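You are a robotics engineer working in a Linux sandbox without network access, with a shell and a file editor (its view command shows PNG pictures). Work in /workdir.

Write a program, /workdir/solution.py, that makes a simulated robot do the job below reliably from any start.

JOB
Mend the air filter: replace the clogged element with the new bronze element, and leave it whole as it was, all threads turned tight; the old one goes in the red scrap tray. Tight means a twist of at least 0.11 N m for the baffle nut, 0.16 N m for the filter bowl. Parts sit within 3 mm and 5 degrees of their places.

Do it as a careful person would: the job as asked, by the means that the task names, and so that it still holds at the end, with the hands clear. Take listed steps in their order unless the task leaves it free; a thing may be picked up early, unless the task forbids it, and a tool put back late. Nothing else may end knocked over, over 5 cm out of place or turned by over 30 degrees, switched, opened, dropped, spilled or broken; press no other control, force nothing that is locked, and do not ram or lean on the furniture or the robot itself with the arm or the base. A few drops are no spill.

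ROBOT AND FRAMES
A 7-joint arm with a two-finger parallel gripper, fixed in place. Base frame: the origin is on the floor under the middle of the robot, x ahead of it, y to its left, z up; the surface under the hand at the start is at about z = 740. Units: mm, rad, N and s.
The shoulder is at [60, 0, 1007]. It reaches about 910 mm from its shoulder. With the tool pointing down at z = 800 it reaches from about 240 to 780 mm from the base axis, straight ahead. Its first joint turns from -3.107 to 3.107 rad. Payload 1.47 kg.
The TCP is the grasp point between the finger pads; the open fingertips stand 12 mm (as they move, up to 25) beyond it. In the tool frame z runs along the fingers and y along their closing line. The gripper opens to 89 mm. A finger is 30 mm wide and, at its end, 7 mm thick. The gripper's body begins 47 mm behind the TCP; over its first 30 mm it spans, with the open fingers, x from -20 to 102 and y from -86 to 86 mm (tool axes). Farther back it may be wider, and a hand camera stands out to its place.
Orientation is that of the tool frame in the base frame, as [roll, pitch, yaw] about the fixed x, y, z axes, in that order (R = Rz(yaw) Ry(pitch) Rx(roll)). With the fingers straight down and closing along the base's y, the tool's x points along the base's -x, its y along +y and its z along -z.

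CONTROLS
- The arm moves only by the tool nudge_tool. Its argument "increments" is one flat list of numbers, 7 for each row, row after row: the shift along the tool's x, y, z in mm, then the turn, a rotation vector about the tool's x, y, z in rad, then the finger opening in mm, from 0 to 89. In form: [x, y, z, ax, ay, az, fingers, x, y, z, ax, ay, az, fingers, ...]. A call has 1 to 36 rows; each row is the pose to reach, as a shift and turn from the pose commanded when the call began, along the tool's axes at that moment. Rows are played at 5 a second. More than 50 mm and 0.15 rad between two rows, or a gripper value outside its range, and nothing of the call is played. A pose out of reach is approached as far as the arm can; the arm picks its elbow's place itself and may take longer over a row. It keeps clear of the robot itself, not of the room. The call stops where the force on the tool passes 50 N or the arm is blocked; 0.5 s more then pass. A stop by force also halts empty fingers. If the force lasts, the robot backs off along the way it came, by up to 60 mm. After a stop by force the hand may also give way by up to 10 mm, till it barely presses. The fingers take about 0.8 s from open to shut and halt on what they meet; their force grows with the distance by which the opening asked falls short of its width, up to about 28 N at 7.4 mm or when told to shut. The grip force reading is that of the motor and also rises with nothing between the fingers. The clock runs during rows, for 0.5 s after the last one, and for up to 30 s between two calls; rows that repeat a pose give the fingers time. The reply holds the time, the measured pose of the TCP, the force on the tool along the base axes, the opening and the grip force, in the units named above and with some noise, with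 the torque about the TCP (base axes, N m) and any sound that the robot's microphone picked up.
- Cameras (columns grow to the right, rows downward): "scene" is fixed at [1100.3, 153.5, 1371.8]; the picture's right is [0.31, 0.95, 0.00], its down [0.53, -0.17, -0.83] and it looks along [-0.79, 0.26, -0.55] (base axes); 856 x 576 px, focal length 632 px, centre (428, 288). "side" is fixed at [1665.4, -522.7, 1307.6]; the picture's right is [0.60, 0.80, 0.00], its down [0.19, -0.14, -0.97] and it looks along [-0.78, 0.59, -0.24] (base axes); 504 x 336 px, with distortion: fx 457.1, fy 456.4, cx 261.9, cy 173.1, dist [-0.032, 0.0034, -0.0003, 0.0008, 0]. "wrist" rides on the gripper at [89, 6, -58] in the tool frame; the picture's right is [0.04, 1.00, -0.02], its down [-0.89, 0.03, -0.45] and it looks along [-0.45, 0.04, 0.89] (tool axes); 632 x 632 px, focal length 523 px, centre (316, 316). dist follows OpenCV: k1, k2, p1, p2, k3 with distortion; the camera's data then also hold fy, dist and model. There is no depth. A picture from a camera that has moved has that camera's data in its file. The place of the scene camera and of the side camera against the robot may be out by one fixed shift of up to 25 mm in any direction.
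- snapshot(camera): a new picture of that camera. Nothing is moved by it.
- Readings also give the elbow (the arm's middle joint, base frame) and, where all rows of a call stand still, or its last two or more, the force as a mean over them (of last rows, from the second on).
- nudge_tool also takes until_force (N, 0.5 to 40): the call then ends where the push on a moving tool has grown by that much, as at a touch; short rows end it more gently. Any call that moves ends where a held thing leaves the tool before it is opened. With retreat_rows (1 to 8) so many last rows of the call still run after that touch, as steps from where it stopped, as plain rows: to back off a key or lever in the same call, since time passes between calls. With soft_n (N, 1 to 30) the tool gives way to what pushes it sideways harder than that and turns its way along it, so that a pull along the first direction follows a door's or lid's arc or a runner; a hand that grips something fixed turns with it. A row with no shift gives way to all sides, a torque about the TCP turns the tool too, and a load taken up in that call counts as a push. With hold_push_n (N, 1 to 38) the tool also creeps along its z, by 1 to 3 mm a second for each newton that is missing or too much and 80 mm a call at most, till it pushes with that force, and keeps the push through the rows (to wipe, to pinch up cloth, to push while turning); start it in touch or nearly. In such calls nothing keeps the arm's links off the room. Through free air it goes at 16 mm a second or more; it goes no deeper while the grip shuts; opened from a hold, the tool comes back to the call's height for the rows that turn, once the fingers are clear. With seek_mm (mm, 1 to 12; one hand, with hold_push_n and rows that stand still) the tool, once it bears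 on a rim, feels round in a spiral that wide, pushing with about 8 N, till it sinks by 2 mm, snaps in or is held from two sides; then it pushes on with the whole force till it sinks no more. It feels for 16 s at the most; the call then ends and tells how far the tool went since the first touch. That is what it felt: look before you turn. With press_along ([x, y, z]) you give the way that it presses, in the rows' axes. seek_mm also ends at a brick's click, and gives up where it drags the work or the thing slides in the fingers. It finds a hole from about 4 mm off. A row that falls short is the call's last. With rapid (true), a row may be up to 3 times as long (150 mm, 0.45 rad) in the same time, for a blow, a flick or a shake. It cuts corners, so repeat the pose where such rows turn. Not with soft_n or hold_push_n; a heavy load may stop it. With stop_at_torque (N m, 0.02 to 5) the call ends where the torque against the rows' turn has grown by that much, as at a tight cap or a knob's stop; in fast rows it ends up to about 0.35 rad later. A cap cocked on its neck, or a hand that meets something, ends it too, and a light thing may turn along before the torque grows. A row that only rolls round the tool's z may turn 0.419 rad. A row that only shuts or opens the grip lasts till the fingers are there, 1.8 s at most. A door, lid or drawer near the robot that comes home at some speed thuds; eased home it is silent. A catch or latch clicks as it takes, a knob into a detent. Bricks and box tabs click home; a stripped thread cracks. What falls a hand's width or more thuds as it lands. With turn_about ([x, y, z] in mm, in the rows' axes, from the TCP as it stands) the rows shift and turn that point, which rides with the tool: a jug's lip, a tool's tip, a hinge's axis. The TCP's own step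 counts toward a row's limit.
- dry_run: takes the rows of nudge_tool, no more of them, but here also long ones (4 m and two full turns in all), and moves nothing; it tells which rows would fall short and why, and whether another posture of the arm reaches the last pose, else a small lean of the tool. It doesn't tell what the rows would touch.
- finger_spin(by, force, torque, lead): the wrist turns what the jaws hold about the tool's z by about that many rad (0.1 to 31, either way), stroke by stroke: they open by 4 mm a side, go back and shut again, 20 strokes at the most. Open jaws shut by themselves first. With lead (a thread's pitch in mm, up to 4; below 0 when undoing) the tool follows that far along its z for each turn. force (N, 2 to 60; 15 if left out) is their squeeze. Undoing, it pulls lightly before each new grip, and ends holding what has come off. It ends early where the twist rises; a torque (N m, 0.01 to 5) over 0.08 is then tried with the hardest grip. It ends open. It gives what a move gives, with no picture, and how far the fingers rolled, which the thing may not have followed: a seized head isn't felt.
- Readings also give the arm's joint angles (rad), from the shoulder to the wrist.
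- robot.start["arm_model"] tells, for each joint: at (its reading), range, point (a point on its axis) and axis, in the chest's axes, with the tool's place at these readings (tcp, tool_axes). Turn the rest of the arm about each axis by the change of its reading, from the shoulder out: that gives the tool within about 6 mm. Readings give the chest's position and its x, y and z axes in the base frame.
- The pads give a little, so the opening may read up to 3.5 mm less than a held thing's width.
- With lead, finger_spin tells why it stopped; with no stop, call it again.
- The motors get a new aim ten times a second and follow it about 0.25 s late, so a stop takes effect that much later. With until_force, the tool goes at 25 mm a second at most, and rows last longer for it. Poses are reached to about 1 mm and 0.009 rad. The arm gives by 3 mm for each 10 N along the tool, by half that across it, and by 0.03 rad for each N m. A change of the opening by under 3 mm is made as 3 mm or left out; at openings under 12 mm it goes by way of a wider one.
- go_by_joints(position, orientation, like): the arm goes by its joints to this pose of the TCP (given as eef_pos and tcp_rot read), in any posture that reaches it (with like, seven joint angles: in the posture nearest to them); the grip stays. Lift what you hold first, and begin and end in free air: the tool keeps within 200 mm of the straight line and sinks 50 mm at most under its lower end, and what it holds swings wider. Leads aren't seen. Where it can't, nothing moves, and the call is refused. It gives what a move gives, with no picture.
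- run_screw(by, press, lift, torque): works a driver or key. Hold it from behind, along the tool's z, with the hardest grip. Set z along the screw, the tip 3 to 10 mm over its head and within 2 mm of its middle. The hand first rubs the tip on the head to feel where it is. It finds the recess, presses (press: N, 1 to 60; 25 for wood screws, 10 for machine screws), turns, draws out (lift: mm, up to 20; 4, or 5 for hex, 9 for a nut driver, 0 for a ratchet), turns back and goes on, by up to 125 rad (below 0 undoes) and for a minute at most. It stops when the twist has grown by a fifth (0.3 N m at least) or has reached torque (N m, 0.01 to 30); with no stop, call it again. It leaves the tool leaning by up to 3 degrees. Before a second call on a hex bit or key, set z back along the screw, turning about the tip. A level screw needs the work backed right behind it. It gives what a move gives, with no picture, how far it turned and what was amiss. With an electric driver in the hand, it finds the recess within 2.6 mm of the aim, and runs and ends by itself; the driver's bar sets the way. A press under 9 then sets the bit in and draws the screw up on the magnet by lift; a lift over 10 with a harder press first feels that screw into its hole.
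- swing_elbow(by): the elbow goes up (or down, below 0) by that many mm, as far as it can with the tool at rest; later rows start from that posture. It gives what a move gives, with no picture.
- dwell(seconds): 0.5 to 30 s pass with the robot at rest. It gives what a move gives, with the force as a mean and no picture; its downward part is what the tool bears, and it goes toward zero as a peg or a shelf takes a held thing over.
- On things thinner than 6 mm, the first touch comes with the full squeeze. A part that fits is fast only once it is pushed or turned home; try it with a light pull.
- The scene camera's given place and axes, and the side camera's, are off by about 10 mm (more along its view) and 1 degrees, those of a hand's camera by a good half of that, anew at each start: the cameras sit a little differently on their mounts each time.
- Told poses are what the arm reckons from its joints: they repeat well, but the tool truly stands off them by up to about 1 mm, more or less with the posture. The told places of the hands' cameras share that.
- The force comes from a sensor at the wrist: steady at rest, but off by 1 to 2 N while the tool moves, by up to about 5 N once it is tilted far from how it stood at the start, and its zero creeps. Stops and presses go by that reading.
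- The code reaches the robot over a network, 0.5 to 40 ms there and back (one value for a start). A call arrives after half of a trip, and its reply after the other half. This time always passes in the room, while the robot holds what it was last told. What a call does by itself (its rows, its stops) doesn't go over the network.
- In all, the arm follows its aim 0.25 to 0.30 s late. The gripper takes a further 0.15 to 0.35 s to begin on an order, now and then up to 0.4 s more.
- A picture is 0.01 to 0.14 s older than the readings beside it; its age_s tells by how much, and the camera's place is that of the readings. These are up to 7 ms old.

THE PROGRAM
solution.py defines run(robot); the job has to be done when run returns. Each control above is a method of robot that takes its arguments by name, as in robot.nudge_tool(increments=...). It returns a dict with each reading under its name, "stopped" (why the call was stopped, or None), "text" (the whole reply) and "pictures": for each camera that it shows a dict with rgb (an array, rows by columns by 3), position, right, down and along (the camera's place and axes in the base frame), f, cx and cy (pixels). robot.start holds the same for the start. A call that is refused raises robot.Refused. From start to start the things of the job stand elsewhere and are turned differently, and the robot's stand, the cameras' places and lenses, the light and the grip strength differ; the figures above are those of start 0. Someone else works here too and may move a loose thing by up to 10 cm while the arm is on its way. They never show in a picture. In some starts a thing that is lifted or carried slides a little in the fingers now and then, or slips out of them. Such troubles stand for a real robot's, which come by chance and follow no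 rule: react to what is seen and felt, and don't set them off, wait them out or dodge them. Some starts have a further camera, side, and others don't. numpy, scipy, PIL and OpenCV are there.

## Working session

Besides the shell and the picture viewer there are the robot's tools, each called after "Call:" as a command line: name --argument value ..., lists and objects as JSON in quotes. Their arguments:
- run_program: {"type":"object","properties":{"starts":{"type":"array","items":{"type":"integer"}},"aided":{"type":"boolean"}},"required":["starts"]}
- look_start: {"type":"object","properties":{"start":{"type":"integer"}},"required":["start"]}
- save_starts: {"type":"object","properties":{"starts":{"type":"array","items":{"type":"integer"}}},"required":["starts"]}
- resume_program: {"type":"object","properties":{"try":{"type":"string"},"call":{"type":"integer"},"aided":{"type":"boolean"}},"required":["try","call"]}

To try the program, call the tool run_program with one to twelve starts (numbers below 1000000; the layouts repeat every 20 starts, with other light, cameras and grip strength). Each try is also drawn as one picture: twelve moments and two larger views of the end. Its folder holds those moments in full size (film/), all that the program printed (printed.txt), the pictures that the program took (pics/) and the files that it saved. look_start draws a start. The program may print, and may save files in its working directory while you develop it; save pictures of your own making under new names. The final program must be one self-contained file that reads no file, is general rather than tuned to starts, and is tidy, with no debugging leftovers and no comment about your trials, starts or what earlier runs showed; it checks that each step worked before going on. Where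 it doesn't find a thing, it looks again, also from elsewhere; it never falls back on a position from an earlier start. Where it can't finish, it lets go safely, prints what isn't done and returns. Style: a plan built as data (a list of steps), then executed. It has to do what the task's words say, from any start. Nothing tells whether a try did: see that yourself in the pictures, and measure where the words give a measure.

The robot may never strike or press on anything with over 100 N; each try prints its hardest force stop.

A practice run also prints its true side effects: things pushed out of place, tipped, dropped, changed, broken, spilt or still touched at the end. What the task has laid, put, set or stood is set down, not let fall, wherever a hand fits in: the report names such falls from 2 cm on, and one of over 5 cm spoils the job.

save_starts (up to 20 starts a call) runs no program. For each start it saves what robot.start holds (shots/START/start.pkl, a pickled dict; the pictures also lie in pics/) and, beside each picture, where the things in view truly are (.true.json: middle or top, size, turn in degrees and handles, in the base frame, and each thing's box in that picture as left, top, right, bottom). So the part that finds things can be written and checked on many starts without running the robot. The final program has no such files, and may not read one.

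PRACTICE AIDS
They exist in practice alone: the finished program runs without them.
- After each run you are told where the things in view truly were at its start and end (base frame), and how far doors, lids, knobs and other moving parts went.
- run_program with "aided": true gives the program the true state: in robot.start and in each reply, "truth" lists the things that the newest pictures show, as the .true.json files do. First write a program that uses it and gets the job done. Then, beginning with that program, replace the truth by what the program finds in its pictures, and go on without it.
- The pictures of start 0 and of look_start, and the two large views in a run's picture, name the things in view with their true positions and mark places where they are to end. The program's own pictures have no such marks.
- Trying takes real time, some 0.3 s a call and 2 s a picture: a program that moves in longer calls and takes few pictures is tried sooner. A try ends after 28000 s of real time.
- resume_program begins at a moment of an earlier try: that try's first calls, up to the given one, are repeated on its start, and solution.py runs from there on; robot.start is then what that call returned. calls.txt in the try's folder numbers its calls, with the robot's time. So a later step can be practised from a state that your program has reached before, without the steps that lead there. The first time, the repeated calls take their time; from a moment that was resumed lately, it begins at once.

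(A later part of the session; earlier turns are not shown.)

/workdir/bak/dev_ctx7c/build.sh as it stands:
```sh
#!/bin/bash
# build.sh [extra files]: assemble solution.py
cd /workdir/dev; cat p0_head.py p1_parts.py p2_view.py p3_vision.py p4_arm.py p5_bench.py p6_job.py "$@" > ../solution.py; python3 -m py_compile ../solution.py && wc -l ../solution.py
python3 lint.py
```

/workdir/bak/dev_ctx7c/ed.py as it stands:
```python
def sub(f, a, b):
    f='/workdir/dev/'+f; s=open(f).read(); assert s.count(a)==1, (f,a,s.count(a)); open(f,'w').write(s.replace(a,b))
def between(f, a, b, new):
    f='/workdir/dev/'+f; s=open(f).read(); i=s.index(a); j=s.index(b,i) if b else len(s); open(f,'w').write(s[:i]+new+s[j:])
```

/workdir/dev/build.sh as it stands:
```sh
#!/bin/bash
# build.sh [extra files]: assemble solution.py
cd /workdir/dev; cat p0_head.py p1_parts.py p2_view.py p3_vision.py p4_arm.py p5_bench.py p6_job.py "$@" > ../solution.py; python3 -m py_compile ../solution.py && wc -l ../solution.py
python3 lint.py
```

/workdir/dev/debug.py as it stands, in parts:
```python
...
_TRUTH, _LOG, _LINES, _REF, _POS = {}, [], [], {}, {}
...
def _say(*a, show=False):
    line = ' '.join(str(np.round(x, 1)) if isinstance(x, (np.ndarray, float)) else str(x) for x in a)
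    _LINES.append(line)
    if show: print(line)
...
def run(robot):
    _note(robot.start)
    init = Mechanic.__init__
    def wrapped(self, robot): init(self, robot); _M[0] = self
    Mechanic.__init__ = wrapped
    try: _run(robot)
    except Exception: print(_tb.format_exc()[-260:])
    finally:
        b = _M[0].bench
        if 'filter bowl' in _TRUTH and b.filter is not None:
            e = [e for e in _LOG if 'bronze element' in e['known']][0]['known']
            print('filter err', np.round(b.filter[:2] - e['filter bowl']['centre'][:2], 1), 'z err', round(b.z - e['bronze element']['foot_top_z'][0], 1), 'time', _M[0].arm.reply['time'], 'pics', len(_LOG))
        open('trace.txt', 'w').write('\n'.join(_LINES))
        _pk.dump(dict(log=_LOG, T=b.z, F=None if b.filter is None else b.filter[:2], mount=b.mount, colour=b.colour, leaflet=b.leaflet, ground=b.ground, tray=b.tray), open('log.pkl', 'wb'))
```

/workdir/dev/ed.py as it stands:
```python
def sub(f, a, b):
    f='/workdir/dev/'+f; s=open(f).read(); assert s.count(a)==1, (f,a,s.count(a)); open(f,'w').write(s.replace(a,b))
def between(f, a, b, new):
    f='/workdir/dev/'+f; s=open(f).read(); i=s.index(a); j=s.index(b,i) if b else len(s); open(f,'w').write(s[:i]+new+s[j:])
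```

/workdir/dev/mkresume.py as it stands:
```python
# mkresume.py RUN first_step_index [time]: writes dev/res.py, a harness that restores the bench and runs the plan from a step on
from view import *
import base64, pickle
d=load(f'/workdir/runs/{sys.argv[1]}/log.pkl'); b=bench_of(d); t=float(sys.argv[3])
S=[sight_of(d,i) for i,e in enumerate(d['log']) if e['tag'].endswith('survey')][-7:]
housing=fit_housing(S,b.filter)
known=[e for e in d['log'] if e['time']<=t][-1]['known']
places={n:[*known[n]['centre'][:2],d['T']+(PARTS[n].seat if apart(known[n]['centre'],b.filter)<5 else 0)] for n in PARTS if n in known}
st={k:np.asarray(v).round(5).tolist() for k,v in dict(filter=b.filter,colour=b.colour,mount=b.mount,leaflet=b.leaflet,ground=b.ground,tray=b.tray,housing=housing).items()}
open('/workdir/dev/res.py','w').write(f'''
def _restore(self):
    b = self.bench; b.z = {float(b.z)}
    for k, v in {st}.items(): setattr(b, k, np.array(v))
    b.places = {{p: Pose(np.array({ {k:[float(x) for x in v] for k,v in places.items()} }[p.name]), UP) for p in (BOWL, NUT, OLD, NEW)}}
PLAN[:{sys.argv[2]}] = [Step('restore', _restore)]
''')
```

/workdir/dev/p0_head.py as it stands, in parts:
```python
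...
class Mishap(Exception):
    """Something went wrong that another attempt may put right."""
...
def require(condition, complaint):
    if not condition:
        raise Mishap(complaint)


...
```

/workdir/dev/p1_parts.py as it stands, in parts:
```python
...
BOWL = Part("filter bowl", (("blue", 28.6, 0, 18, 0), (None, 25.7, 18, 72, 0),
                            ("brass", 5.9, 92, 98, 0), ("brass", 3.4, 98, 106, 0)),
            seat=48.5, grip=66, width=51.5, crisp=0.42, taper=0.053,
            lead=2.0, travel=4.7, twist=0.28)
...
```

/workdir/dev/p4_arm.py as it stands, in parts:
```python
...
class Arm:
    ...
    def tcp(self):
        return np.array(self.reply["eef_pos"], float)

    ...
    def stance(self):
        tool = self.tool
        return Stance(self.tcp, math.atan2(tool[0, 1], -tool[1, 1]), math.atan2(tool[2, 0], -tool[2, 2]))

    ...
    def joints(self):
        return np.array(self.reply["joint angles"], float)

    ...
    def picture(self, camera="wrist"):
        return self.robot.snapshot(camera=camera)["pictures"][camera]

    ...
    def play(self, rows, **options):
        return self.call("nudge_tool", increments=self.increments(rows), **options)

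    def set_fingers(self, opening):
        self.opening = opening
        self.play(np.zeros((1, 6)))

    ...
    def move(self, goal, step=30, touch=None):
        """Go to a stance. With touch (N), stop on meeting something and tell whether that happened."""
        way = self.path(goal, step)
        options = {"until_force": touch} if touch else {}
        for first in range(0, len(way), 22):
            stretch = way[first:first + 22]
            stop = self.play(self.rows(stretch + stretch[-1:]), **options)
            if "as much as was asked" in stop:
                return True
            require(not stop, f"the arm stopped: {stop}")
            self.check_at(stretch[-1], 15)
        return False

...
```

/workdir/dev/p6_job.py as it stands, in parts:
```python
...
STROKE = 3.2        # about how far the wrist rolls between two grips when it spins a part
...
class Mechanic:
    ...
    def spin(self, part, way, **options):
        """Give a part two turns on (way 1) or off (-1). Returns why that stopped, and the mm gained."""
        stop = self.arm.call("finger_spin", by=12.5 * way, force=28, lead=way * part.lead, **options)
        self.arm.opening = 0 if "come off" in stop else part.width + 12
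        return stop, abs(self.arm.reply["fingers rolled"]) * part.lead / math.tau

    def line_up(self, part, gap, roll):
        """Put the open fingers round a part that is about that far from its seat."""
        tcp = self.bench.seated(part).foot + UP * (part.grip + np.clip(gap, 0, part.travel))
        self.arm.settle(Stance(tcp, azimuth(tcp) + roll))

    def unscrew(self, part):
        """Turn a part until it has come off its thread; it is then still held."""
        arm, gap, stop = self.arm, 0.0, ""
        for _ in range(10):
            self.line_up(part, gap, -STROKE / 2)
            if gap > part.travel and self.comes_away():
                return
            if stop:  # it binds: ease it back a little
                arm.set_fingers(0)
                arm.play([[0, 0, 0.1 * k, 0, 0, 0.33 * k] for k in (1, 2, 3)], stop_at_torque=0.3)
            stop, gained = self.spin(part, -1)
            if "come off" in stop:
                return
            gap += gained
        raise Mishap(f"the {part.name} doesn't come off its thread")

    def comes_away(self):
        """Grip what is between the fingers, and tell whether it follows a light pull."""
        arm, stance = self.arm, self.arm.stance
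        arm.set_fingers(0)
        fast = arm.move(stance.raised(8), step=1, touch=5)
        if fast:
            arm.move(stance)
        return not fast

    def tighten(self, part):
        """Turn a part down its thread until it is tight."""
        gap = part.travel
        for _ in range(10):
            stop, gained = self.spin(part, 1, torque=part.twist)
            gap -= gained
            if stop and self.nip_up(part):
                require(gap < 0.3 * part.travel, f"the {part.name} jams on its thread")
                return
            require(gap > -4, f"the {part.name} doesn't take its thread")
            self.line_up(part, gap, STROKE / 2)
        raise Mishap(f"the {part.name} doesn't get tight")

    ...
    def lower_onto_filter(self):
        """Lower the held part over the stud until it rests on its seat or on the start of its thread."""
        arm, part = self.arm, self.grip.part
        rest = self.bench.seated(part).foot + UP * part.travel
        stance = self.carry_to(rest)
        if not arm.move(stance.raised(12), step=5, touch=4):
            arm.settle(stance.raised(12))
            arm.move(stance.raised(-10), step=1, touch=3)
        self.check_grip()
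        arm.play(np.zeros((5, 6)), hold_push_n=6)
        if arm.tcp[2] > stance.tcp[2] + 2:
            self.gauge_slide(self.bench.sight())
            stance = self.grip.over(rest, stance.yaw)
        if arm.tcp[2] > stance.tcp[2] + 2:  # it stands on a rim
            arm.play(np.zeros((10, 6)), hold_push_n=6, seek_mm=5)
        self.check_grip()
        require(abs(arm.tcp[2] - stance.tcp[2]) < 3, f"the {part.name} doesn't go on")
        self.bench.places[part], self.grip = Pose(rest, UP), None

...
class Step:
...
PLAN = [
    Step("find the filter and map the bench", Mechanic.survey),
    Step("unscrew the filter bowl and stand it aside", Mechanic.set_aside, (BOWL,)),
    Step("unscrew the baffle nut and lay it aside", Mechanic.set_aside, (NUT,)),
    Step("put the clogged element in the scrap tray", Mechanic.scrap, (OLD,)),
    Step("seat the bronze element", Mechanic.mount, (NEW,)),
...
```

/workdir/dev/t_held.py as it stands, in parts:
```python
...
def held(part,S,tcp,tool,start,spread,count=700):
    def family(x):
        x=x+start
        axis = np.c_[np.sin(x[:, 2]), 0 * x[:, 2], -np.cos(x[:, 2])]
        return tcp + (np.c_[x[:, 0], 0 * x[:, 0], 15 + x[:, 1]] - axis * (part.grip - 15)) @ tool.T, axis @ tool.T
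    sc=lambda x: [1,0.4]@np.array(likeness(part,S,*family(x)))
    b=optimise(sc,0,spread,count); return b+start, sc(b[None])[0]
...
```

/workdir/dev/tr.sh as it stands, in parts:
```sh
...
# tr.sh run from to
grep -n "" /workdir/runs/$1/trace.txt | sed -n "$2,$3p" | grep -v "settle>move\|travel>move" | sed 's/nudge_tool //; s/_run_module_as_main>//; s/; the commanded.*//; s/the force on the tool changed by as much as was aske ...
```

```bash
cd /workdir && sed -n 252,262p runs/062_start331/trace.txt | sed 's/nudge_tool //; s/; the commanded.*//; s/the force on the tool changed by as much as was asked/TOUCH/; s/until_force/uf/; s/ j \[.*\] ln/ ln/' | cut -c1-200; grep -n "lower_onto_filter\|in hand\|withdraw>" runs/062_start331/trace.txt | sed 's/nudge_tool //; s/; the commanded.*//; s/the force on the tool changed by as much as was asked/TOUCH/; s/until_force/uf/; s/ j \[.*\] ln/ ln/' | cut -c1-200 | sed -n 8,44p
```

```text
839.1 finger_spin pick>_unscrew>spin {'by': -12.5, 'force': 28, 'lead': -1.25} [294.9 420.9 140.6] w 34.0 26.6 F [0.5, -0.8, -0.3] Tz 0.0 ln0.0 -5.1 it has come off its thread and is still held
841.1 pick>_unscrew>move {'uf': 3} [295.3 421.1 135.7] w 34.0 26.7 F [1.2, -0.8, -0.2] Tz 0.0 ln0.0  stopped in row 7: TOUCH
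842.2 pick>_unscrew>set_fingers  [295.3 421.1 135.7] w 46.4 0.0 F [1.0, -0.6, -0.2] Tz 0.0 ln0.0  
847.4 line_up>settle>move  [295.2 420.2 134.2] w 46.4 0.1 F [0.7, -0.9, -0.3] Tz 0.0 ln0.0  
851.6 line_up>settle>move  [294.6 420.2 134. ] w 46.4 0.0 F [0.6, -1.0, -0.2] Tz 0.0 ln0.0  
852.9 _unscrew>comes_away>set_fingers  [294.4 420.5 135.3] w 0.0 21.0 F [0.4, -0.6, 2.4] Tz 0.0 ln0.0  
855.1 _unscrew>comes_away>move {'uf': 5} [295.1 419.3 140.8] w 0.0 19.6 F [0.7, -0.4, -0.2] Tz 0.0 ln0.0  
pull test baffle nut 9.0 True
856.4 withdraw>let_go>set_fingers  [294.3 420.  140.7] w 20.0 0.0 F [0.9, -0.5, -0.2] Tz 0.0 ln0.0  
858.2 withdraw>let_go>move  [294.9 419.3 210.7] w 20.0 0.0 F [0.4, -0.8, 0.1] Tz 0.0 ln0.0  
859.6 locate>travel>move  [295.2 419.5 215. ] w 88.8 0.1 F [0.3, -0.8, -0.1] Tz 0.0 ln0.0  
379:968.4 mount>lower_onto_filter>move {'uf': 3} [295.1 420.1  88.6] w 30.0 27.0 F [0.7, -0.8, 0.1] Tz 0.0 ln-0.0  stopped in row 16: TOUCH
380:969.9 mount>lower_onto_filter {'hold_push_n': 6} [295.3 420.5  88.6] w 30.0 27.2 F [0.1, -2.0, 5.3] Tz 0.0 ln-0.0  
418:   picture 32 wrist mount>lower_onto_filter>carry_to
420:   in hand baffle nut [-0.8 -0.1 -3.5] tilt 180 t 1011.1
424:1013.0 mount>lower_onto_filter>move {'uf': 4} [294.5 419.6 144.5] w 34.0 26.6 F [0.6, -0.7, 0.0] Tz 0.0 ln-0.0  
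425:1014.0 lower_onto_filter>settle>move  [294.9 420.3 146.2] w 34.0 26.9 F [0.6, -0.9, -0.1] Tz 0.0 ln0.0  
426:1018.1 mount>lower_onto_filter>move {'uf': 3} [295.7 421.1 129.9] w 34.0 27.0 F [2.2, 2.2, -0.8] Tz 0.0 ln0.0  stopped in row 18: TOUCH
427:1019.6 mount>lower_onto_filter {'hold_push_n': 6} [295.7 421.1 129.9] w 34.0 26.8 F [0.9, -0.8, 4.7] Tz 0.0 ln0.0  
429:1021.0 withdraw>lift>move {'uf': 15} [295.7 421.1 129.6] w 34.0 27.0 F [3.0, 1.3, -1.3] Tz 0.0 ln0.0  stopped in row 4: TOUCH
430:1022.8 withdraw>lift>move {'uf': 15} [295.2 421.  150.6] w 34.0 26.8 F [0.3, -0.7, -0.1] Tz 0.0 ln-0.0  
435:   in hand baffle nut [ 2.2  0.6 -3.3] tilt 179 t 1027.2
442:1041.4 withdraw>let_go>move  [449.6 323.3 164.5] w 88.8 0.1 F [0.7, -0.6, -0.1] Tz 0.0 ln-0.0  
466:1063.2 withdraw>let_go>set_fingers  [451.8 325.1 154.6] w 20.0 0.1 F [0.7, -0.9, -0.6] Tz 0.0 ln0.0  
467:1064.9 withdraw>let_go>move  [451.6 325.4 224.3] w 20.0 0.1 F [0.7, -0.6, -0.1] Tz 0.0 ln0.0  
490:   picture 40 wrist mount>lower_onto_filter>carry_to
491:   in hand baffle nut [-0.6  0.7 -0.6] tilt 180 t 1086.3
494:1088.3 mount>lower_onto_filter>move {'uf': 4} [295.2 419.5 145.8] w 34.4 26.9 F [0.9, -0.8, -0.4] Tz 0.0 ln0.0  
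495:1089.2 lower_onto_filter>settle>move  [294.  420.4 145.5] w 34.4 26.5 F [0.7, -1.1, -0.3] Tz 0.0 ln0.0  
496:1090.2 lower_onto_filter>settle>move  [295.8 420.6 145.3] w 34.4 26.6 F [0.7, -0.5, -0.6] Tz 0.0 ln-0.0  
497:1091.1 lower_onto_filter>settle>move  [294.8 419.1 146.3] w 34.4 26.9 F [0.7, -0.6, -0.5] Tz 0.0 ln0.0  
498:1094.5 mount>lower_onto_filter>move {'uf': 3} [295.3 420.6 133.9] w 34.4 26.4 F [1.2, -0.2, 0.4] Tz 0.0 ln0.0  stopped in row 14: TOUCH
499:1096.1 mount>lower_onto_filter {'hold_push_n': 6} [295.3 420.5 133.9] w 34.4 26.3 F [0.4, -1.7, 6.9] Tz 0.1 ln0.0  
561:   picture 46 wrist mount>lower_onto_filter>carry_to
562:   in hand filter bowl [ 0.1  0.5 -0.9] tilt 0 t 1321.3
564:1325.4 mount>lower_onto_filter>move {'uf': 4} [295.6 420.1 131.2] w 51.6 26.2 F [0.6, -0.5, 0.1] Tz 0.0 ln0.0  
565:1326.3 lower_onto_filter>settle>move  [294.6 420.8 131.1] w 51.6 26.5 F [0.8, -0.7, -0.9] Tz 0.0 ln-0.0  
566:1329.7 mount>lower_onto_filter>move {'uf': 3} [295.3 420.2 119.3] w 51.6 26.3 F [1.3, -0.4, 0.4] Tz 0.0 ln0.0  stopped in row 14: TOUCH
567:1331.2 mount>lower_onto_filter {'hold_push_n': 6} [295.3 420.2 119.3] w 51.6 26.1 F [0.2, -2.2, 4.4] Tz 0.0 ln-0.0  
```

```bash
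cd /workdir/dev && python3 - <<'E'
from ed import *
between('p6_job.py', '    def unscrew(self, part):', '    def tighten(self, part):', '''    def unscrew(self, part):
        """Turn a part until it has come off its thread; it is then still held."""
        arm, gap, stop = self.arm, 0.0, ""
        for _ in range(10):
            self.line_up(part, gap, -STROKE / 2)
            if stop:  # it binds: ease it back a little
                arm.set_fingers(0)
                arm.play([[0, 0, 0.1 * k, 0, 0, 0.33 * k] for k in (1, 2, 3)], stop_at_torque=0.3)
            elif gap > part.travel and self.draw_off(part):
                return
            stop, gained = self.spin(part, -1)
            if "come off" in stop:
                return
            gap += gained
        raise Mishap(f"the {part.name} doesn't come off its thread")

    def draw_off(self, part):
        """Turn a part past the end of its thread under a light pull. Tells whether it came away."""
        arm, z = self.arm, self.arm.tcp[2]
        for _ in range(2):
            arm.set_fingers(0)
            arm.play([[0, 0, 0, 0, 0, -0.3 * min(k, 15)] for k in range(1, 19)],
                     hold_push_n=5, press_along=[0, 0, -1], stop_at_torque=0.5)
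            if arm.tcp[2] > z + 8:
                return True
            arm.set_fingers(part.width + 12)
            self.line_up(part, part.travel, -STROKE / 2)
        return False

''')
sub('p6_job.py', '''require(abs(arm.tcp[2] - stance.tcp[2]) < 3, f"the {part.name} doesn't go on")''', '''require(-6 < arm.tcp[2] - stance.tcp[2] < 3, f"the {part.name} doesn't go on")''')
E
sed -n '/def unscrew/,/def nip_up/p' p6_job.py
python3 mkresume.py 061_start350 1 360
cat > pull.py <<'E'

def _try(self):
    self.arm.opening = 64
    for i in range(2):
        self.line_up(BOWL, 9, -STROKE / 2)
        free = self.draw_off(BOWL)
        _say('draw_off', free, self.arm.tcp - [0, 0, self.bench.z], show=True)
        if free: break
PLAN[1:] = [Step('try', _try)]
E
./build.sh debug.py res.py pull.py
```

```text
    def unscrew(self, part):
        """Turn a part until it has come off its thread; it is then still held."""
        arm, gap, stop = self.arm, 0.0, ""
        for _ in range(10):
            self.line_up(part, gap, -STROKE / 2)
            if stop:  # it binds: ease it back a little
                arm.set_fingers(0)
                arm.play([[0, 0, 0.1 * k, 0, 0, 0.33 * k] for k in (1, 2, 3)], stop_at_torque=0.3)
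            elif gap > part.travel and self.draw_off(part):
                return
            stop, gained = self.spin(part, -1)
            if "come off" in stop:
                return
            gap += gained
        raise Mishap(f"the {part.name} doesn't come off its thread")

    def draw_off(self, part):
        """Turn a part past the end of its thread under a light pull. Tells whether it came away."""
        arm, z = self.arm, self.arm.tcp[2]
        for _ in range(2):
            arm.set_fingers(0)
            arm.play([[0, 0, 0, 0, 0, -0.3 * min(k, 15)] for k in range(1, 19)],
                     hold_push_n=5, press_along=[0, 0, -1], stop_at_torque=0.5)
            if arm.tcp[2] > z + 8:
                return True
            arm.set_fingers(part.width + 12)
            self.line_up(part, part.travel, -STROKE / 2)
        return False

    def tighten(self, part):
        """Turn a part down its thread until it is tight."""
        gap = part.travel
        for _ in range(10):
            stop, gained = self.spin(part, 1, torque=part.twist)
            gap -= gained
            if stop and self.nip_up(part):
                require(gap < 0.3 * part.travel, f"the {part.name} jams on its thread")
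                return
            require(gap > -4, f"the {part.name} doesn't take its thread")
            self.line_up(part, gap, STROKE / 2)
        raise Mishap(f"the {part.name} doesn't get tight")

    def nip_up(self, part):
1447 ../solution.py
```

Call:
resume_program --try "061_start350" --call 80 --aided true

```text
start 350: the program crashed; ended at 387 s after 15 calls; force stops 0; side effects: af bowl is still touched; picture: runs/063_start350/film.png
truly, at the start (base frame, mm): bronze element middle [667.0, 9.0, 763.0], turned -137.0 degrees; baffle nut middle [476.0, 257.0, 849.0], turned -36.0 degrees; filter bowl middle [476.0, 257.0, 845.0], turned -102.0 degrees; clogged element middle [476.0, 257.0, 821.0], turned -36.0 degrees; red scrap tray top [641.0, 149.0, 746.0], turned 25.0 degrees
truly, at the end (base frame, mm): bronze element middle [667.0, 9.0, 763.0], turned -137.0 degrees; baffle nut middle [476.0, 257.0, 849.0], turned -36.0 degrees; filter bowl middle [477.0, 257.0, 878.0], turned 140.0 degrees; clogged element middle [476.0, 257.0, 821.0], turned -36.0 degrees; red scrap tray top [641.0, 149.0, 746.0], turned 25.0 degrees; scrap tray middle [641.0, 149.0, 757.0], turned 25.0 degrees; filter leaflet middle [780.0, 381.0, 875.0], turned -27.0 degrees
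draw_off False [476.7 256.2 118.9]
draw_off True [476.9 256.4 149.3]
The filter is mended.
Traceback (most recent call last):
  File "solution.py", line 1429, in run
    e = [e for e in _LOG if 'bronze element' in e['known']][0]['known']
        ~~~~~~~~~~~~~~~~~~~~~~~~~~~~~~~~~~~~~~~~~~~~~~~~~~~^^^
IndexError: list index out of range
```

```bash
cd /workdir/dev && python3 - <<'E'
from ed import *
sub('debug.py', "if 'filter bowl' in _TRUTH and b.filter is not None:", "if 'filter bowl' in _TRUTH and b.filter is not None and _LOG:")
E
cat > pull.py <<'E'

def _try(self):
    arm = self.arm
    self.arm.opening = 64
    def tr(tag):
        arm.picture('scene'); t = _TRUTH['filter bowl']
        _say(tag, t['centre'], t.get('turn', t.get('turned')), t['foot_top_z'], 'tcp', arm.tcp - [0, 0, self.bench.z], 'j7', arm.joints[6], arm.reply['wrist_force'], arm.twist, arm.reply['stopped'], show=True)
    for i in range(5):
        self.line_up(BOWL, 9, -STROKE / 2)
        z = arm.tcp[2]
        arm.set_fingers(0); tr('shut')
        arm.play([[0, 0, 0, 0, 0, -0.3 * min(k, 15)] for k in range(1, 19)], hold_push_n=5, press_along=[0, 0, -1], stop_at_torque=0.5)
        tr('stroke')
        if arm.tcp[2] > z + 8: break
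        arm.set_fingers(64)
PLAN[1:] = [Step('try', _try)]
E
./build.sh debug.py res.py pull.py; cat ../runs/063_start350/calls.txt | tail -15 | cut -c1-200
```

```text
1454 ../solution.py
81 366.7 s nudge_tool
82 367.8 s nudge_tool
83 369.5 s nudge_tool
84 370.3 s nudge_tool
85 371.4 s nudge_tool
86 372.4 s nudge_tool
87 373.3 s nudge_tool
88 375.2 s nudge_tool
89 376.4 s nudge_tool
90 377.3 s nudge_tool
91 379.1 s nudge_tool
92 380.0 s nudge_tool
93 381.0 s nudge_tool
94 382.9 s nudge_tool
95 387.0 s nudge_tool
```

Call:
resume_program --try "061_start350" --call 80 --aided true

```text
start 350: the program ran to its end; ended at 387 s after 22 calls; force stops 0; side effects: af bowl is still touched; picture: runs/064_start350/film.png
truly, at the start (base frame, mm): bronze element middle [667.0, 9.0, 763.0], turned -137.0 degrees; baffle nut middle [476.0, 257.0, 849.0], turned -36.0 degrees; filter bowl middle [476.0, 257.0, 845.0], turned -102.0 degrees; clogged element middle [476.0, 257.0, 821.0], turned -36.0 degrees; red scrap tray top [641.0, 149.0, 746.0], turned 25.0 degrees
truly, at the end (base frame, mm): bronze element middle [667.0, 9.0, 763.0], turned -137.0 degrees; baffle nut middle [476.0, 257.0, 849.0], turned -36.0 degrees; filter bowl middle [478.0, 256.0, 876.0], turned 138.0 degrees; clogged element middle [476.0, 257.0, 821.0], turned -36.0 degrees; red scrap tray top [641.0, 149.0, 746.0], turned 25.0 degrees; scrap tray middle [641.0, 149.0, 757.0], turned 25.0 degrees; filter leaflet middle [780.0, 381.0, 875.0], turned -27.0 degrees
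shut [476.0, 257.0, 849.0] None [796.0, 902.0] tcp [476.  256.9 119.7] j7 1.7 [-0.7, -0.2, 0.4] -0.0 None
stroke [476.0, 257.0, 848.0] None [795.0, 901.0] tcp [477.4 254.4 119.7] j7 1.6 [2.4, -3.1, 0.1] 0.0 stopped in row 2: the torque grew by the amount asked; the commanded pose is now the measured one
shut [476.0, 257.0, 848.0] None [795.0, 901.0] tcp [476.5 256.  118.8] j7 1.7 [0.2, 0.2, 0.3] 0.0 None
stroke [476.0, 257.0, 848.0] None [795.0, 901.0] tcp [478.  254.7 120. ] j7 1.4 [-0.3, -2.3, 1.8] -0.0 stopped in row 3: the torque grew by the amount asked; the commanded pose is now the measured one
shut [476.0, 257.0, 848.0] None [795.0, 901.0] tcp [476.8 255.7 118.9] j7 1.7 [-0.4, 0.0, 0.3] -0.0 None
stroke [478.0, 256.0, 876.0] None [823.0, 930.0] tcp [476.9 255.3 147. ] j7 -2.8 [-0.2, -0.2, -0.6] -0.0 None
The filter is mended.
filter err [ 0.5 -0.6] z err 0.4 time 387.1 pics 6
```

```bash
cd /workdir/dev && sed -i 's/-0.3 \* min(k, 15)\] for k in range(1, 19)\]/-0.3 * np.clip(k, 0, 15)] for k in range(-6, 19)]/' pull.py && ./build.sh debug.py res.py pull.py
```

```text
1454 ../solution.py
```

Call:
resume_program --try "061_start350" --call 80 --aided true

```text
start 350: the program ran to its end; ended at 377 s after 8 calls; force stops 0; side effects: af bowl is still touched; picture: runs/065_start350/film.png
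truly, at the start (base frame, mm): bronze element middle [667.0, 9.0, 763.0], turned -137.0 degrees; baffle nut middle [476.0, 257.0, 849.0], turned -36.0 degrees; filter bowl middle [476.0, 257.0, 845.0], turned -102.0 degrees; clogged element middle [476.0, 257.0, 821.0], turned -36.0 degrees; red scrap tray top [641.0, 149.0, 746.0], turned 25.0 degrees
truly, at the end (base frame, mm): bronze element middle [667.0, 9.0, 763.0], turned -137.0 degrees; baffle nut middle [476.0, 257.0, 849.0], turned -36.0 degrees; filter bowl middle [477.0, 257.0, 890.0], turned 151.0 degrees; clogged element middle [476.0, 257.0, 821.0], turned -36.0 degrees; red scrap tray top [641.0, 149.0, 746.0], turned 25.0 degrees; scrap tray middle [641.0, 149.0, 757.0], turned 25.0 degrees; filter leaflet middle [780.0, 381.0, 875.0], turned -27.0 degrees
shut [476.0, 257.0, 849.0] None [795.0, 902.0] tcp [476.3 256.7 118.4] j7 1.7 [-3.0, -2.0, 1.5] 0.0 None
stroke [477.0, 257.0, 890.0] None [837.0, 944.0] tcp [476.4 257.  160.2] j7 -2.8 [-0.4, -0.2, -0.9] -0.0 None
The filter is mended.
filter err [ 0.5 -0.6] z err 0.4 time 376.9 pics 2
```

Call:
resume_program --try "061_start350" --call 76 --aided true

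```text
start 350: the program ran to its end; ended at 306 s after 7 calls; force stops 0; side effects: af bowl is still touched; picture: runs/066_start350/film.png
truly, at the start (base frame, mm): bronze element middle [667.0, 9.0, 763.0], turned -137.0 degrees; baffle nut middle [476.0, 257.0, 849.0], turned -36.0 degrees; filter bowl middle [476.0, 257.0, 845.0], turned -102.0 degrees; clogged element middle [476.0, 257.0, 821.0], turned -36.0 degrees; red scrap tray top [641.0, 149.0, 746.0], turned 25.0 degrees
truly, at the end (base frame, mm): bronze element middle [667.0, 9.0, 763.0], turned -137.0 degrees; baffle nut middle [476.0, 257.0, 849.0], turned -36.0 degrees; filter bowl middle [477.0, 257.0, 886.0], turned 151.0 degrees; clogged element middle [476.0, 257.0, 821.0], turned -36.0 degrees; red scrap tray top [641.0, 149.0, 746.0], turned 25.0 degrees; scrap tray middle [641.0, 149.0, 757.0], turned 25.0 degrees; filter leaflet middle [780.0, 381.0, 875.0], turned -27.0 degrees
shut [476.0, 257.0, 849.0] None [795.0, 902.0] tcp [476.2 256.1 119.8] j7 1.6 [0.2, 0.4, 0.4] -0.0 None
stroke [477.0, 257.0, 886.0] None [833.0, 940.0] tcp [476.3 256.7 157.8] j7 -2.8 [-0.2, -0.2, -0.6] -0.0 None
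The filter is mended.
filter err [ 0.5 -0.6] z err 0.4 time 306.1 pics 2
```

Call:
resume_program --try "061_start350" --call 83 --aided true

```text
start 350: the program ran to its end; ended at 446 s after 6 calls; force stops 0; side effects: af bowl is still touched; picture: runs/067_start350/film.png
truly, at the start (base frame, mm): bronze element middle [667.0, 9.0, 763.0], turned -137.0 degrees; baffle nut middle [476.0, 257.0, 849.0], turned -36.0 degrees; filter bowl middle [476.0, 257.0, 845.0], turned -102.0 degrees; clogged element middle [476.0, 257.0, 821.0], turned -36.0 degrees; red scrap tray top [641.0, 149.0, 746.0], turned 25.0 degrees
truly, at the end (base frame, mm): bronze element middle [667.0, 9.0, 763.0], turned -137.0 degrees; baffle nut middle [476.0, 257.0, 849.0], turned -36.0 degrees; filter bowl middle [477.0, 257.0, 885.0], turned 151.0 degrees; clogged element middle [476.0, 257.0, 821.0], turned -36.0 degrees; red scrap tray top [641.0, 149.0, 746.0], turned 25.0 degrees; scrap tray middle [641.0, 149.0, 757.0], turned 25.0 degrees; filter leaflet middle [780.0, 381.0, 875.0], turned -27.0 degrees
shut [476.0, 257.0, 849.0] None [796.0, 902.0] tcp [476.6 256.2 119.1] j7 1.7 [-0.4, -0.4, 0.4] -0.0 None
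stroke [477.0, 257.0, 885.0] None [832.0, 938.0] tcp [476.6 256.6 155.5] j7 -2.8 [-0.2, -0.3, -0.8] -0.0 None
The filter is mended.
filter err [ 0.5 -0.6] z err 0.4 time 445.7 pics 2
```

```bash
cd /workdir/dev && python3 - <<'E'
from ed import *
between('p6_job.py', '    def draw_off(self, part):', '    def tighten(self, part):', '''    def draw_off(self):
        """Grip, and turn past the end of the thread under a light pull. Tells whether the part came."""
        arm, z = self.arm, self.arm.tcp[2]
        arm.set_fingers(0)
        arm.play([[0, 0, 0, 0, 0, -0.3 * np.clip(k, 0, 15)] for k in range(-6, 19)],
                 hold_push_n=5, press_along=[0, 0, -1], stop_at_torque=0.5)
        return arm.tcp[2] > z + 6

''')
sub('p6_job.py', 'self.draw_off(part)', 'self.draw_off()')
E
./build.sh debug.py && sed -i 's/elif gap > part.travel and self.draw_off/elif gap > 0.6 * part.travel and self.draw_off/' ../solution.py && grep -n "draw_off" ../solution.py
```

```text
1427 ../solution.py
1198:            elif gap > 0.6 * part.travel and self.draw_off():
1206:    def draw_off(self):
```

Call:
run_program --starts '[331,350,341,352,353,354]' --aided true

```text
start 331: the program ran to its end; ended at 853 s after 338 calls; force stops 0; side effects: none; picture: runs/068_start331/film.png
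truly, at the start (base frame, mm): bronze element middle [654.0, 233.0, 762.0], turned 105.0 degrees; baffle nut middle [296.0, 420.0, 850.0], turned 158.0 degrees; filter bowl middle [296.0, 420.0, 844.0], turned -119.0 degrees; clogged element middle [296.0, 420.0, 820.0], turned -6.0 degrees; red scrap tray top [551.0, 482.0, 745.0], turned 170.0 degrees
truly, at the end (base frame, mm): bronze element middle [296.0, 420.0, 820.0], turned 144.0 degrees; baffle nut middle [296.0, 420.0, 848.0], turned -136.0 degrees; filter bowl middle [296.0, 420.0, 842.0], turned 139.0 degrees; clogged element middle [553.0, 482.0, 766.0], turned -23.0 degrees; red scrap tray top [551.0, 482.0, 745.0], turned 170.0 degrees; scrap tray middle [551.0, 482.0, 756.0], turned 170.0 degrees; filter leaflet middle [445.0, 712.0, 874.0], turned 5.0 degrees; blue hose plug middle [916.0, 432.0, 749.0], turned 43.0 degrees
The filter is mended.
filter err [-1.3 -0. ] z err 0.1 time 852.8 pics 42

start 350: the program ran to its end; ended at 858 s after 309 calls; force stops 0; side effects: none; picture: runs/068_start350/film.png
truly, at the start (base frame, mm): bronze element middle [667.0, 9.0, 763.0], turned -137.0 degrees; baffle nut middle [476.0, 257.0, 849.0], turned -36.0 degrees; filter bowl middle [476.0, 257.0, 845.0], turned -102.0 degrees; clogged element middle [476.0, 257.0, 821.0], turned -36.0 degrees; red scrap tray top [641.0, 149.0, 746.0], turned 25.0 degrees
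truly, at the end (base frame, mm): bronze element middle [477.0, 256.0, 821.0], turned -73.0 degrees; baffle nut middle [476.0, 257.0, 849.0], turned -149.0 degrees; filter bowl middle [476.0, 257.0, 844.0], turned -15.0 degrees; clogged element middle [642.0, 148.0, 767.0], turned -43.0 degrees; red scrap tray top [641.0, 149.0, 746.0], turned 25.0 degrees; scrap tray middle [641.0, 149.0, 757.0], turned 25.0 degrees; filter leaflet middle [780.0, 381.0, 875.0], turned -27.0 degrees
Trying to unscrew the baffle nut and lay it aside: the arm stopped: stopped in row 8: the held thing left the tool; the commanded pose is now the measured one.
The filter is mended.
filter err [ 0.2 -0.5] z err 0.4 time 857.8 pics 44

start 341: the program ran to its end; ended at 898 s after 380 calls; force stops 0; side effects: none; picture: runs/068_start341/film.png
truly, at the start (base frame, mm): bronze element middle [260.0, 496.0, 766.0], turned 6.0 degrees; baffle nut middle [108.0, 443.0, 855.0], turned -107.0 degrees; filter bowl middle [108.0, 443.0, 847.0], turned -3.0 degrees; clogged element middle [108.0, 443.0, 824.0], turned -3.0 degrees; red scrap tray top [313.0, 372.0, 749.0], turned -91.0 degrees
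truly, at the end (base frame, mm): bronze element middle [108.0, 443.0, 824.0], turned 0.0 degrees; baffle nut middle [108.0, 443.0, 852.0], turned 60.0 degrees; filter bowl middle [108.0, 443.0, 847.0], turned -96.0 degrees; clogged element middle [312.0, 372.0, 770.0], turned -42.0 degrees; red scrap tray top [313.0, 372.0, 749.0], turned -91.0 degrees; scrap tray middle [313.0, 372.0, 760.0], turned -91.0 degrees; filter leaflet middle [344.0, 734.0, 878.0], turned -14.0 degrees
The filter is mended.
filter err [0.4 0.5] z err 0.7 time 897.6 pics 42

start 352: the program ran to its end; ended at 965 s after 377 calls; force stops 0; side effects: none; picture: runs/068_start352/film.png
truly, at the start (base frame, mm): bronze element middle [541.0, 429.0, 752.0], turned 148.0 degrees; baffle nut middle [301.0, 619.0, 838.0], turned -53.0 degrees; filter bowl middle [301.0, 619.0, 832.0], turned -53.0 degrees; clogged element middle [301.0, 619.0, 810.0], turned -53.0 degrees; red scrap tray top [314.0, 450.0, 735.0], turned 26.0 degrees
truly, at the end (base frame, mm): bronze element middle [301.0, 620.0, 810.0], turned -47.0 degrees; baffle nut middle [301.0, 619.0, 838.0], turned -170.0 degrees; filter bowl middle [301.0, 619.0, 832.0], turned 67.0 degrees; clogged element middle [314.0, 449.0, 756.0], turned -38.0 degrees; red scrap tray top [314.0, 450.0, 735.0], turned 26.0 degrees; scrap tray middle [314.0, 450.0, 746.0], turned 26.0 degrees; filter leaflet middle [515.0, 717.0, 864.0], turned -53.0 degrees
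The filter is mended.
filter err [-0.3  0.7] z err 0.2 time 965.3 pics 42

start 353: the program ran to its end; ended at 918 s after 374 calls; force stops 0; side effects: none; picture: runs/068_start353/film.png
truly, at the start (base frame, mm): bronze element middle [258.0, 408.0, 752.0], turned -63.0 degrees; baffle nut middle [24.0, 504.0, 838.0], turned 6.0 degrees; filter bowl middle [24.0, 504.0, 833.0], turned 161.0 degrees; clogged element middle [24.0, 504.0, 810.0], turned 6.0 degrees; red scrap tray top [183.0, 547.0, 735.0], turned 127.0 degrees
truly, at the end (base frame, mm): bronze element middle [24.0, 503.0, 810.0], turned 48.0 degrees; baffle nut middle [24.0, 504.0, 838.0], turned -104.0 degrees; filter bowl middle [24.0, 504.0, 832.0], turned 72.0 degrees; clogged element middle [182.0, 546.0, 756.0], turned -10.0 degrees; red scrap tray top [183.0, 547.0, 735.0], turned 127.0 degrees; scrap tray middle [183.0, 547.0, 746.0], turned 127.0 degrees; filter leaflet middle [38.0, 816.0, 864.0], turned -4.0 degrees
The filter is mended.
filter err [ 0.4 -0.3] z err 0.1 time 918.4 pics 42

start 354: the program ran to its end; ended at 889 s after 325 calls; force stops 0; side effects: none; picture: runs/068_start354/film.png
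truly, at the start (base frame, mm): bronze element middle [259.0, 451.0, 758.0], turned -33.0 degrees; baffle nut middle [32.0, 465.0, 845.0], turned -57.0 degrees; filter bowl middle [32.0, 465.0, 838.0], turned 7.0 degrees; clogged element middle [32.0, 465.0, 816.0], turned 7.0 degrees; red scrap tray top [179.0, 526.0, 741.0], turned -160.0 degrees
truly, at the end (base frame, mm): bronze element middle [32.0, 465.0, 816.0], turned 28.0 degrees; baffle nut middle [32.0, 465.0, 844.0], turned -172.0 degrees; filter bowl middle [32.0, 465.0, 839.0], turned -85.0 degrees; clogged element middle [180.0, 524.0, 762.0], turned -9.0 degrees; red scrap tray top [179.0, 526.0, 741.0], turned -160.0 degrees; scrap tray middle [179.0, 526.0, 752.0], turned -160.0 degrees; filter leaflet middle [-14.0, 773.0, 870.0], turned -1.0 degrees
The filter is mended.
filter err [ 0.4 -0.5] z err 0.6 time 889.3 pics 42
```

```bash
cd /workdir && for s in 331 350 341 352 353 354; do echo == $s; grep -n "draw_off {\|unscrew>spin" runs/068_start$s/trace.txt | sed 's/nudge_tool //; s/; the commanded.*//; s/ j \[.*\] ln/ ln/; s/{.*}//' | cut -c1-170; done
```

```text
== 331
73:130.1 finger_spin pick>unscrew>spin  [295.7 420.6 119.7] w 65.6 0.1 F [-0.1, -0.5, 0.0] Tz 0.0 ln0.0 -12.5 
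77:143.8 pick>unscrew>draw_off  [295.2 419.8 153.5] w 52.4 26.7 F [0.2, -0.1, -0.3] Tz 0.0 ln0.0  
121:242.4 finger_spin pick>unscrew>spin  [295.5 420.3 129.6] w 51.6 0.1 F [0.0, -0.4, 0.1] Tz 0.0 ln0.0 -12.5 
124:302.2 finger_spin pick>unscrew>spin  [295.6 420.3 132.6] w 52.8 0.1 F [0.3, -0.6, -0.4] Tz 0.0 ln0.0 -12.5 
128:315.8 pick>unscrew>draw_off  [295.2 420.3 144.1] w 34.8 26.9 F [0.2, -0.5, -0.4] Tz 0.0 ln-0.0  
== 350
82:136.1 finger_spin pick>unscrew>spin  [476.  255.7 124.5] w 50.8 28.0 F [-0.2, -0.3, -0.7] Tz -0.0 ln0.0 -12.5 it has come off its thread and is still held
120:234.5 finger_spin pick>unscrew>spin  [476.3 256.7 129.4] w 51.8 0.0 F [-0.2, -0.1, 0.2] Tz -0.0 ln0.0 -12.5 
123:295.2 finger_spin pick>unscrew>spin  [476.3 256.6 132.1] w 51.5 0.1 F [-0.2, -0.4, 0.3] Tz -0.0 ln-0.0 -12.5 
127:308.4 pick>unscrew>draw_off  [476.3 256.6 131.2] w 34.9 28.6 F [0.4, 0.2, -6.1] Tz 0.0 ln0.0  
129:354.6 finger_spin pick>unscrew>spin  [476.9 256.5 139. ] w 34.6 27.3 F [-0.2, -0.1, -0.1] Tz -0.0 ln-0.0 -9.9 it has come off its thread and is still held
== 341
64:136.0 finger_spin pick>unscrew>spin  [108.6 443.1 119.7] w 65.1 0.0 F [0.5, -0.2, 0.3] Tz 0.0 ln0.0 -12.5 
68:149.7 pick>unscrew>draw_off  [108.4 443.5 131.5] w 52.5 25.5 F [0.0, 0.1, -0.6] Tz 0.0 ln-0.0  
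110:251.3 finger_spin pick>unscrew>spin  [108.5 443.2 128.7] w 52.8 0.1 F [0.6, -0.3, 0.1] Tz 0.0 ln0.0 -12.5 
114:313.7 finger_spin pick>unscrew>spin  [108.  443.1 132.2] w 51.4 0.0 F [0.7, 0.0, 0.3] Tz 0.0 ln0.0 -12.5 
119:327.9 pick>unscrew>draw_off  [109.4 443.6 153.3] w 34.6 25.9 F [0.4, 0.0, 0.1] Tz 0.0 ln0.0  
== 352
81:147.2 finger_spin pick>unscrew>spin  [301.  619.4 120.6] w 65.5 0.0 F [0.1, 0.1, -0.2] Tz -0.0 ln0.0 -12.5 
86:160.9 pick>unscrew>draw_off  [301.9 619.8 121.5] w 52.5 27.1 F [-1.3, -2.5, -0.4] Tz -0.0 ln0.0  stopped in row 22: the torque grew by the amount asked
88:175.0 finger_spin pick>unscrew>spin  [303.1 618.6 121.6] w 65.9 0.0 F [0.3, -0.1, 0.2] Tz -0.0 ln-0.0 -0.5 it turns too hard, or the strokes slip, at about 1.05 N m
93:194.7 finger_spin pick>unscrew>spin  [301.5 619.3 124.6] w 52.5 27.7 F [0.3, 0.3, -1.0] Tz -0.0 ln0.0 -5.4 it has come off its thread and is still held
137:297.9 finger_spin pick>unscrew>spin  [300.7 618.9 128.6] w 52.5 0.0 F [0.2, 0.3, -0.1] Tz -0.0 ln-0.0 -12.5 
141:359.7 finger_spin pick>unscrew>spin  [301.1 619.2 132.1] w 52.5 0.1 F [-0.2, 0.0, -0.1] Tz -0.0 ln0.0 -12.5 
145:372.8 pick>unscrew>draw_off  [301.3 619.8 132.3] w 34.9 28.0 F [2.6, -1.8, -5.5] Tz 0.0 ln-0.0  
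147:418.7 finger_spin pick>unscrew>spin  [301.3 619.5 139.7] w 34.9 27.8 F [0.2, -0.2, 0.0] Tz -0.0 ln-0.0 -9.6 it has come off its thread and is still held
== 353
77:137.4 finger_spin pick>unscrew>spin  [ 23.9 503.2 118.6] w 64.8 0.1 F [0.3, -0.1, -0.1] Tz 0.0 ln-0.0 -12.5 
81:151.1 pick>unscrew>draw_off  [ 24.3 503.9 139.4] w 51.2 25.7 F [0.1, 0.3, -0.6] Tz -0.0 ln-0.0  
124:253.0 finger_spin pick>unscrew>spin  [ 24.3 504.  128.3] w 52.4 0.0 F [0.0, 0.2, -0.1] Tz -0.0 ln-0.0 -12.5 
127:314.4 finger_spin pick>unscrew>spin  [ 24.2 503.5 131.6] w 52.4 0.1 F [0.0, 0.2, 0.3] Tz 0.0 ln-0.0 -12.5 
131:327.5 pick>unscrew>draw_off  [ 24.2 502.9 132.6] w 35.2 28.0 F [-2.6, -0.6, -3.7] Tz -0.0 ln0.0  
133:373.6 finger_spin pick>unscrew>spin  [ 23.7 503.8 139.6] w 35.2 27.3 F [-0.2, -0.1, 0.2] Tz 0.0 ln0.0 -9.9 it has come off its thread and is still held
== 354
84:146.2 finger_spin pick>unscrew>spin  [ 32.1 464.7 119.1] w 65.3 0.0 F [0.1, 0.3, 0.3] Tz 0.0 ln0.0 -12.5 
89:160.8 pick>unscrew>draw_off  [ 31.8 464.3 129.3] w 52.4 28.0 F [-0.1, 0.2, -0.4] Tz 0.0 ln0.0  
136:273.9 finger_spin pick>unscrew>spin  [ 32.6 465.  129.2] w 52.4 0.1 F [-0.1, 0.1, 0.1] Tz 0.0 ln-0.0 -12.5 
140:335.5 finger_spin pick>unscrew>spin  [ 32.3 464.5 131.2] w 52.4 0.0 F [0.0, 0.2, 0.2] Tz 0.0 ln-0.0 -12.5 
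145:350.1 pick>unscrew>draw_off  [ 32.6 465.2 131.8] w 34.7 28.3 F [0.5, 5.0, -6.4] Tz -0.0 ln-0.0  
147:367.1 finger_spin pick>unscrew>spin  [ 33.1 463.6 137.4] w 34.7 28.1 F [0.2, 0.2, 0.1] Tz -0.0 ln-0.0 -3.7 it has come off its thread and is still held
```

```bash
cd /workdir && for s in 354 341 352; do echo == $s; grep -n "tighten" runs/068_start$s/trace.txt | sed 's/nudge_tool //; s/; the commanded.*//; s/ j \[.*\] ln/ ln/; s/{.*}//' | cut -c1-170 | tail -9; done
```

```text
== 354
339:735.8 tighten>nip_up>set_fingers  [ 32.2 464.6 126. ] w 45.6 0.1 F [0.0, 0.3, 0.2] Tz 0.0 ln0.0  
383:839.9 finger_spin mount>tighten>spin  [ 32.5 464.9 115.5] w 65.6 0.1 F [0.1, 0.3, 0.2] Tz 0.0 ln0.0 12.5 
385:860.9 finger_spin mount>tighten>spin  [ 32.5 464.6 114.8] w 66.0 0.1 F [-0.1, 0.3, 0.5] Tz 0.0 ln-0.0 2.8 the twist at the wrist rose to the torque asked for
386:862.6 tighten>nip_up>set_fingers  [ 32.5 464.6 114.9] w 50.7 27.5 F [-0.2, 0.4, 0.5] Tz 0.0 ln-0.0  
387:863.4 mount>tighten>nip_up  [ 32.5 464.6 114.9] w 50.7 27.5 F [0.2, 0.4, 0.5] Tz 0.2 ln0.0  
388:864.2 mount>tighten>nip_up  [ 32.5 464.6 114.9] w 50.7 27.4 F [0.2, 0.3, 0.5] Tz 0.3 ln0.0  
389:865.0 mount>tighten>nip_up  [ 32.5 464.6 114.9] w 50.7 27.2 F [0.3, 0.3, 0.8] Tz 0.3 ln0.0  
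390:865.7 mount>tighten>nip_up  [ 32.5 464.6 114.9] w 50.7 27.4 F [0.2, 0.3, 0.4] Tz 0.2 ln0.0  
391:867.1 tighten>nip_up>set_fingers  [ 32.5 464.6 114.9] w 63.2 0.0 F [0.0, 0.5, 0.3] Tz 0.0 ln0.0  
== 341
382:744.7 tighten>nip_up>set_fingers  [108.  443.3 125.6] w 45.5 0.1 F [0.7, 0.3, 0.5] Tz 0.0 ln0.0  
425:846.2 finger_spin mount>tighten>spin  [108.6 443.4 116.6] w 65.5 0.0 F [0.7, -0.1, 0.3] Tz 0.0 ln-0.0 12.5 
427:866.7 finger_spin mount>tighten>spin  [108.4 443.3 115.5] w 66.1 0.1 F [0.6, 0.2, 0.4] Tz 0.0 ln0.0 2.9 the twist at the wrist rose to the torque asked for
428:868.6 tighten>nip_up>set_fingers  [108.4 443.3 115.6] w 50.8 25.3 F [0.6, 0.1, 0.5] Tz 0.0 ln0.0  
429:869.4 mount>tighten>nip_up  [108.4 443.3 115.6] w 50.8 26.3 F [1.0, 0.1, 0.5] Tz 0.3 ln0.0  
430:870.1 mount>tighten>nip_up  [108.4 443.3 115.6] w 50.8 25.7 F [1.0, 0.1, 0.5] Tz 0.3 ln0.0  
431:870.9 mount>tighten>nip_up  [108.4 443.3 115.6] w 50.8 26.0 F [0.9, 0.0, 0.5] Tz 0.3 ln0.0  
432:871.6 mount>tighten>nip_up  [108.4 443.3 115.6] w 50.8 26.1 F [0.8, 0.0, 0.5] Tz 0.3 ln0.0  
433:872.8 tighten>nip_up>set_fingers  [108.4 443.3 115.6] w 63.3 0.1 F [0.6, 0.1, 0.4] Tz 0.0 ln0.0  
== 352
392:820.5 tighten>nip_up>set_fingers  [301.2 619.2 125.8] w 46.4 0.1 F [-0.2, -0.1, 0.0] Tz -0.0 ln-0.0  
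433:919.4 finger_spin mount>tighten>spin  [301.1 619.3 115.9] w 65.5 0.2 F [-0.4, 0.2, -0.3] Tz 0.0 ln0.0 12.5 
436:940.7 finger_spin mount>tighten>spin  [300.9 619.5 114.7] w 65.5 0.1 F [-0.4, 0.0, -0.4] Tz -0.0 ln0.0 2.8 the twist at the wrist rose to the torque asked for
437:942.4 tighten>nip_up>set_fingers  [301.  619.5 114.8] w 51.7 27.2 F [-0.4, 0.1, -0.4] Tz 0.0 ln0.0  
438:943.1 mount>tighten>nip_up  [301.  619.5 114.8] w 51.7 27.4 F [-0.1, -0.3, -0.6] Tz 0.2 ln0.0  
439:943.8 mount>tighten>nip_up  [301.  619.5 114.8] w 51.7 28.1 F [-0.3, -0.1, -0.5] Tz 0.2 ln0.0  
440:944.5 mount>tighten>nip_up  [301.  619.5 114.8] w 51.7 27.4 F [-0.3, -0.3, -0.4] Tz 0.2 ln0.0  
441:945.2 mount>tighten>nip_up  [301.  619.5 114.8] w 51.7 27.8 F [-0.3, -0.1, -0.4] Tz 0.2 ln0.0  
442:946.4 tighten>nip_up>set_fingers  [301.  619.5 114.8] w 63.6 0.1 F [-0.6, -0.1, -0.1] Tz 0.0 ln0.0  
```

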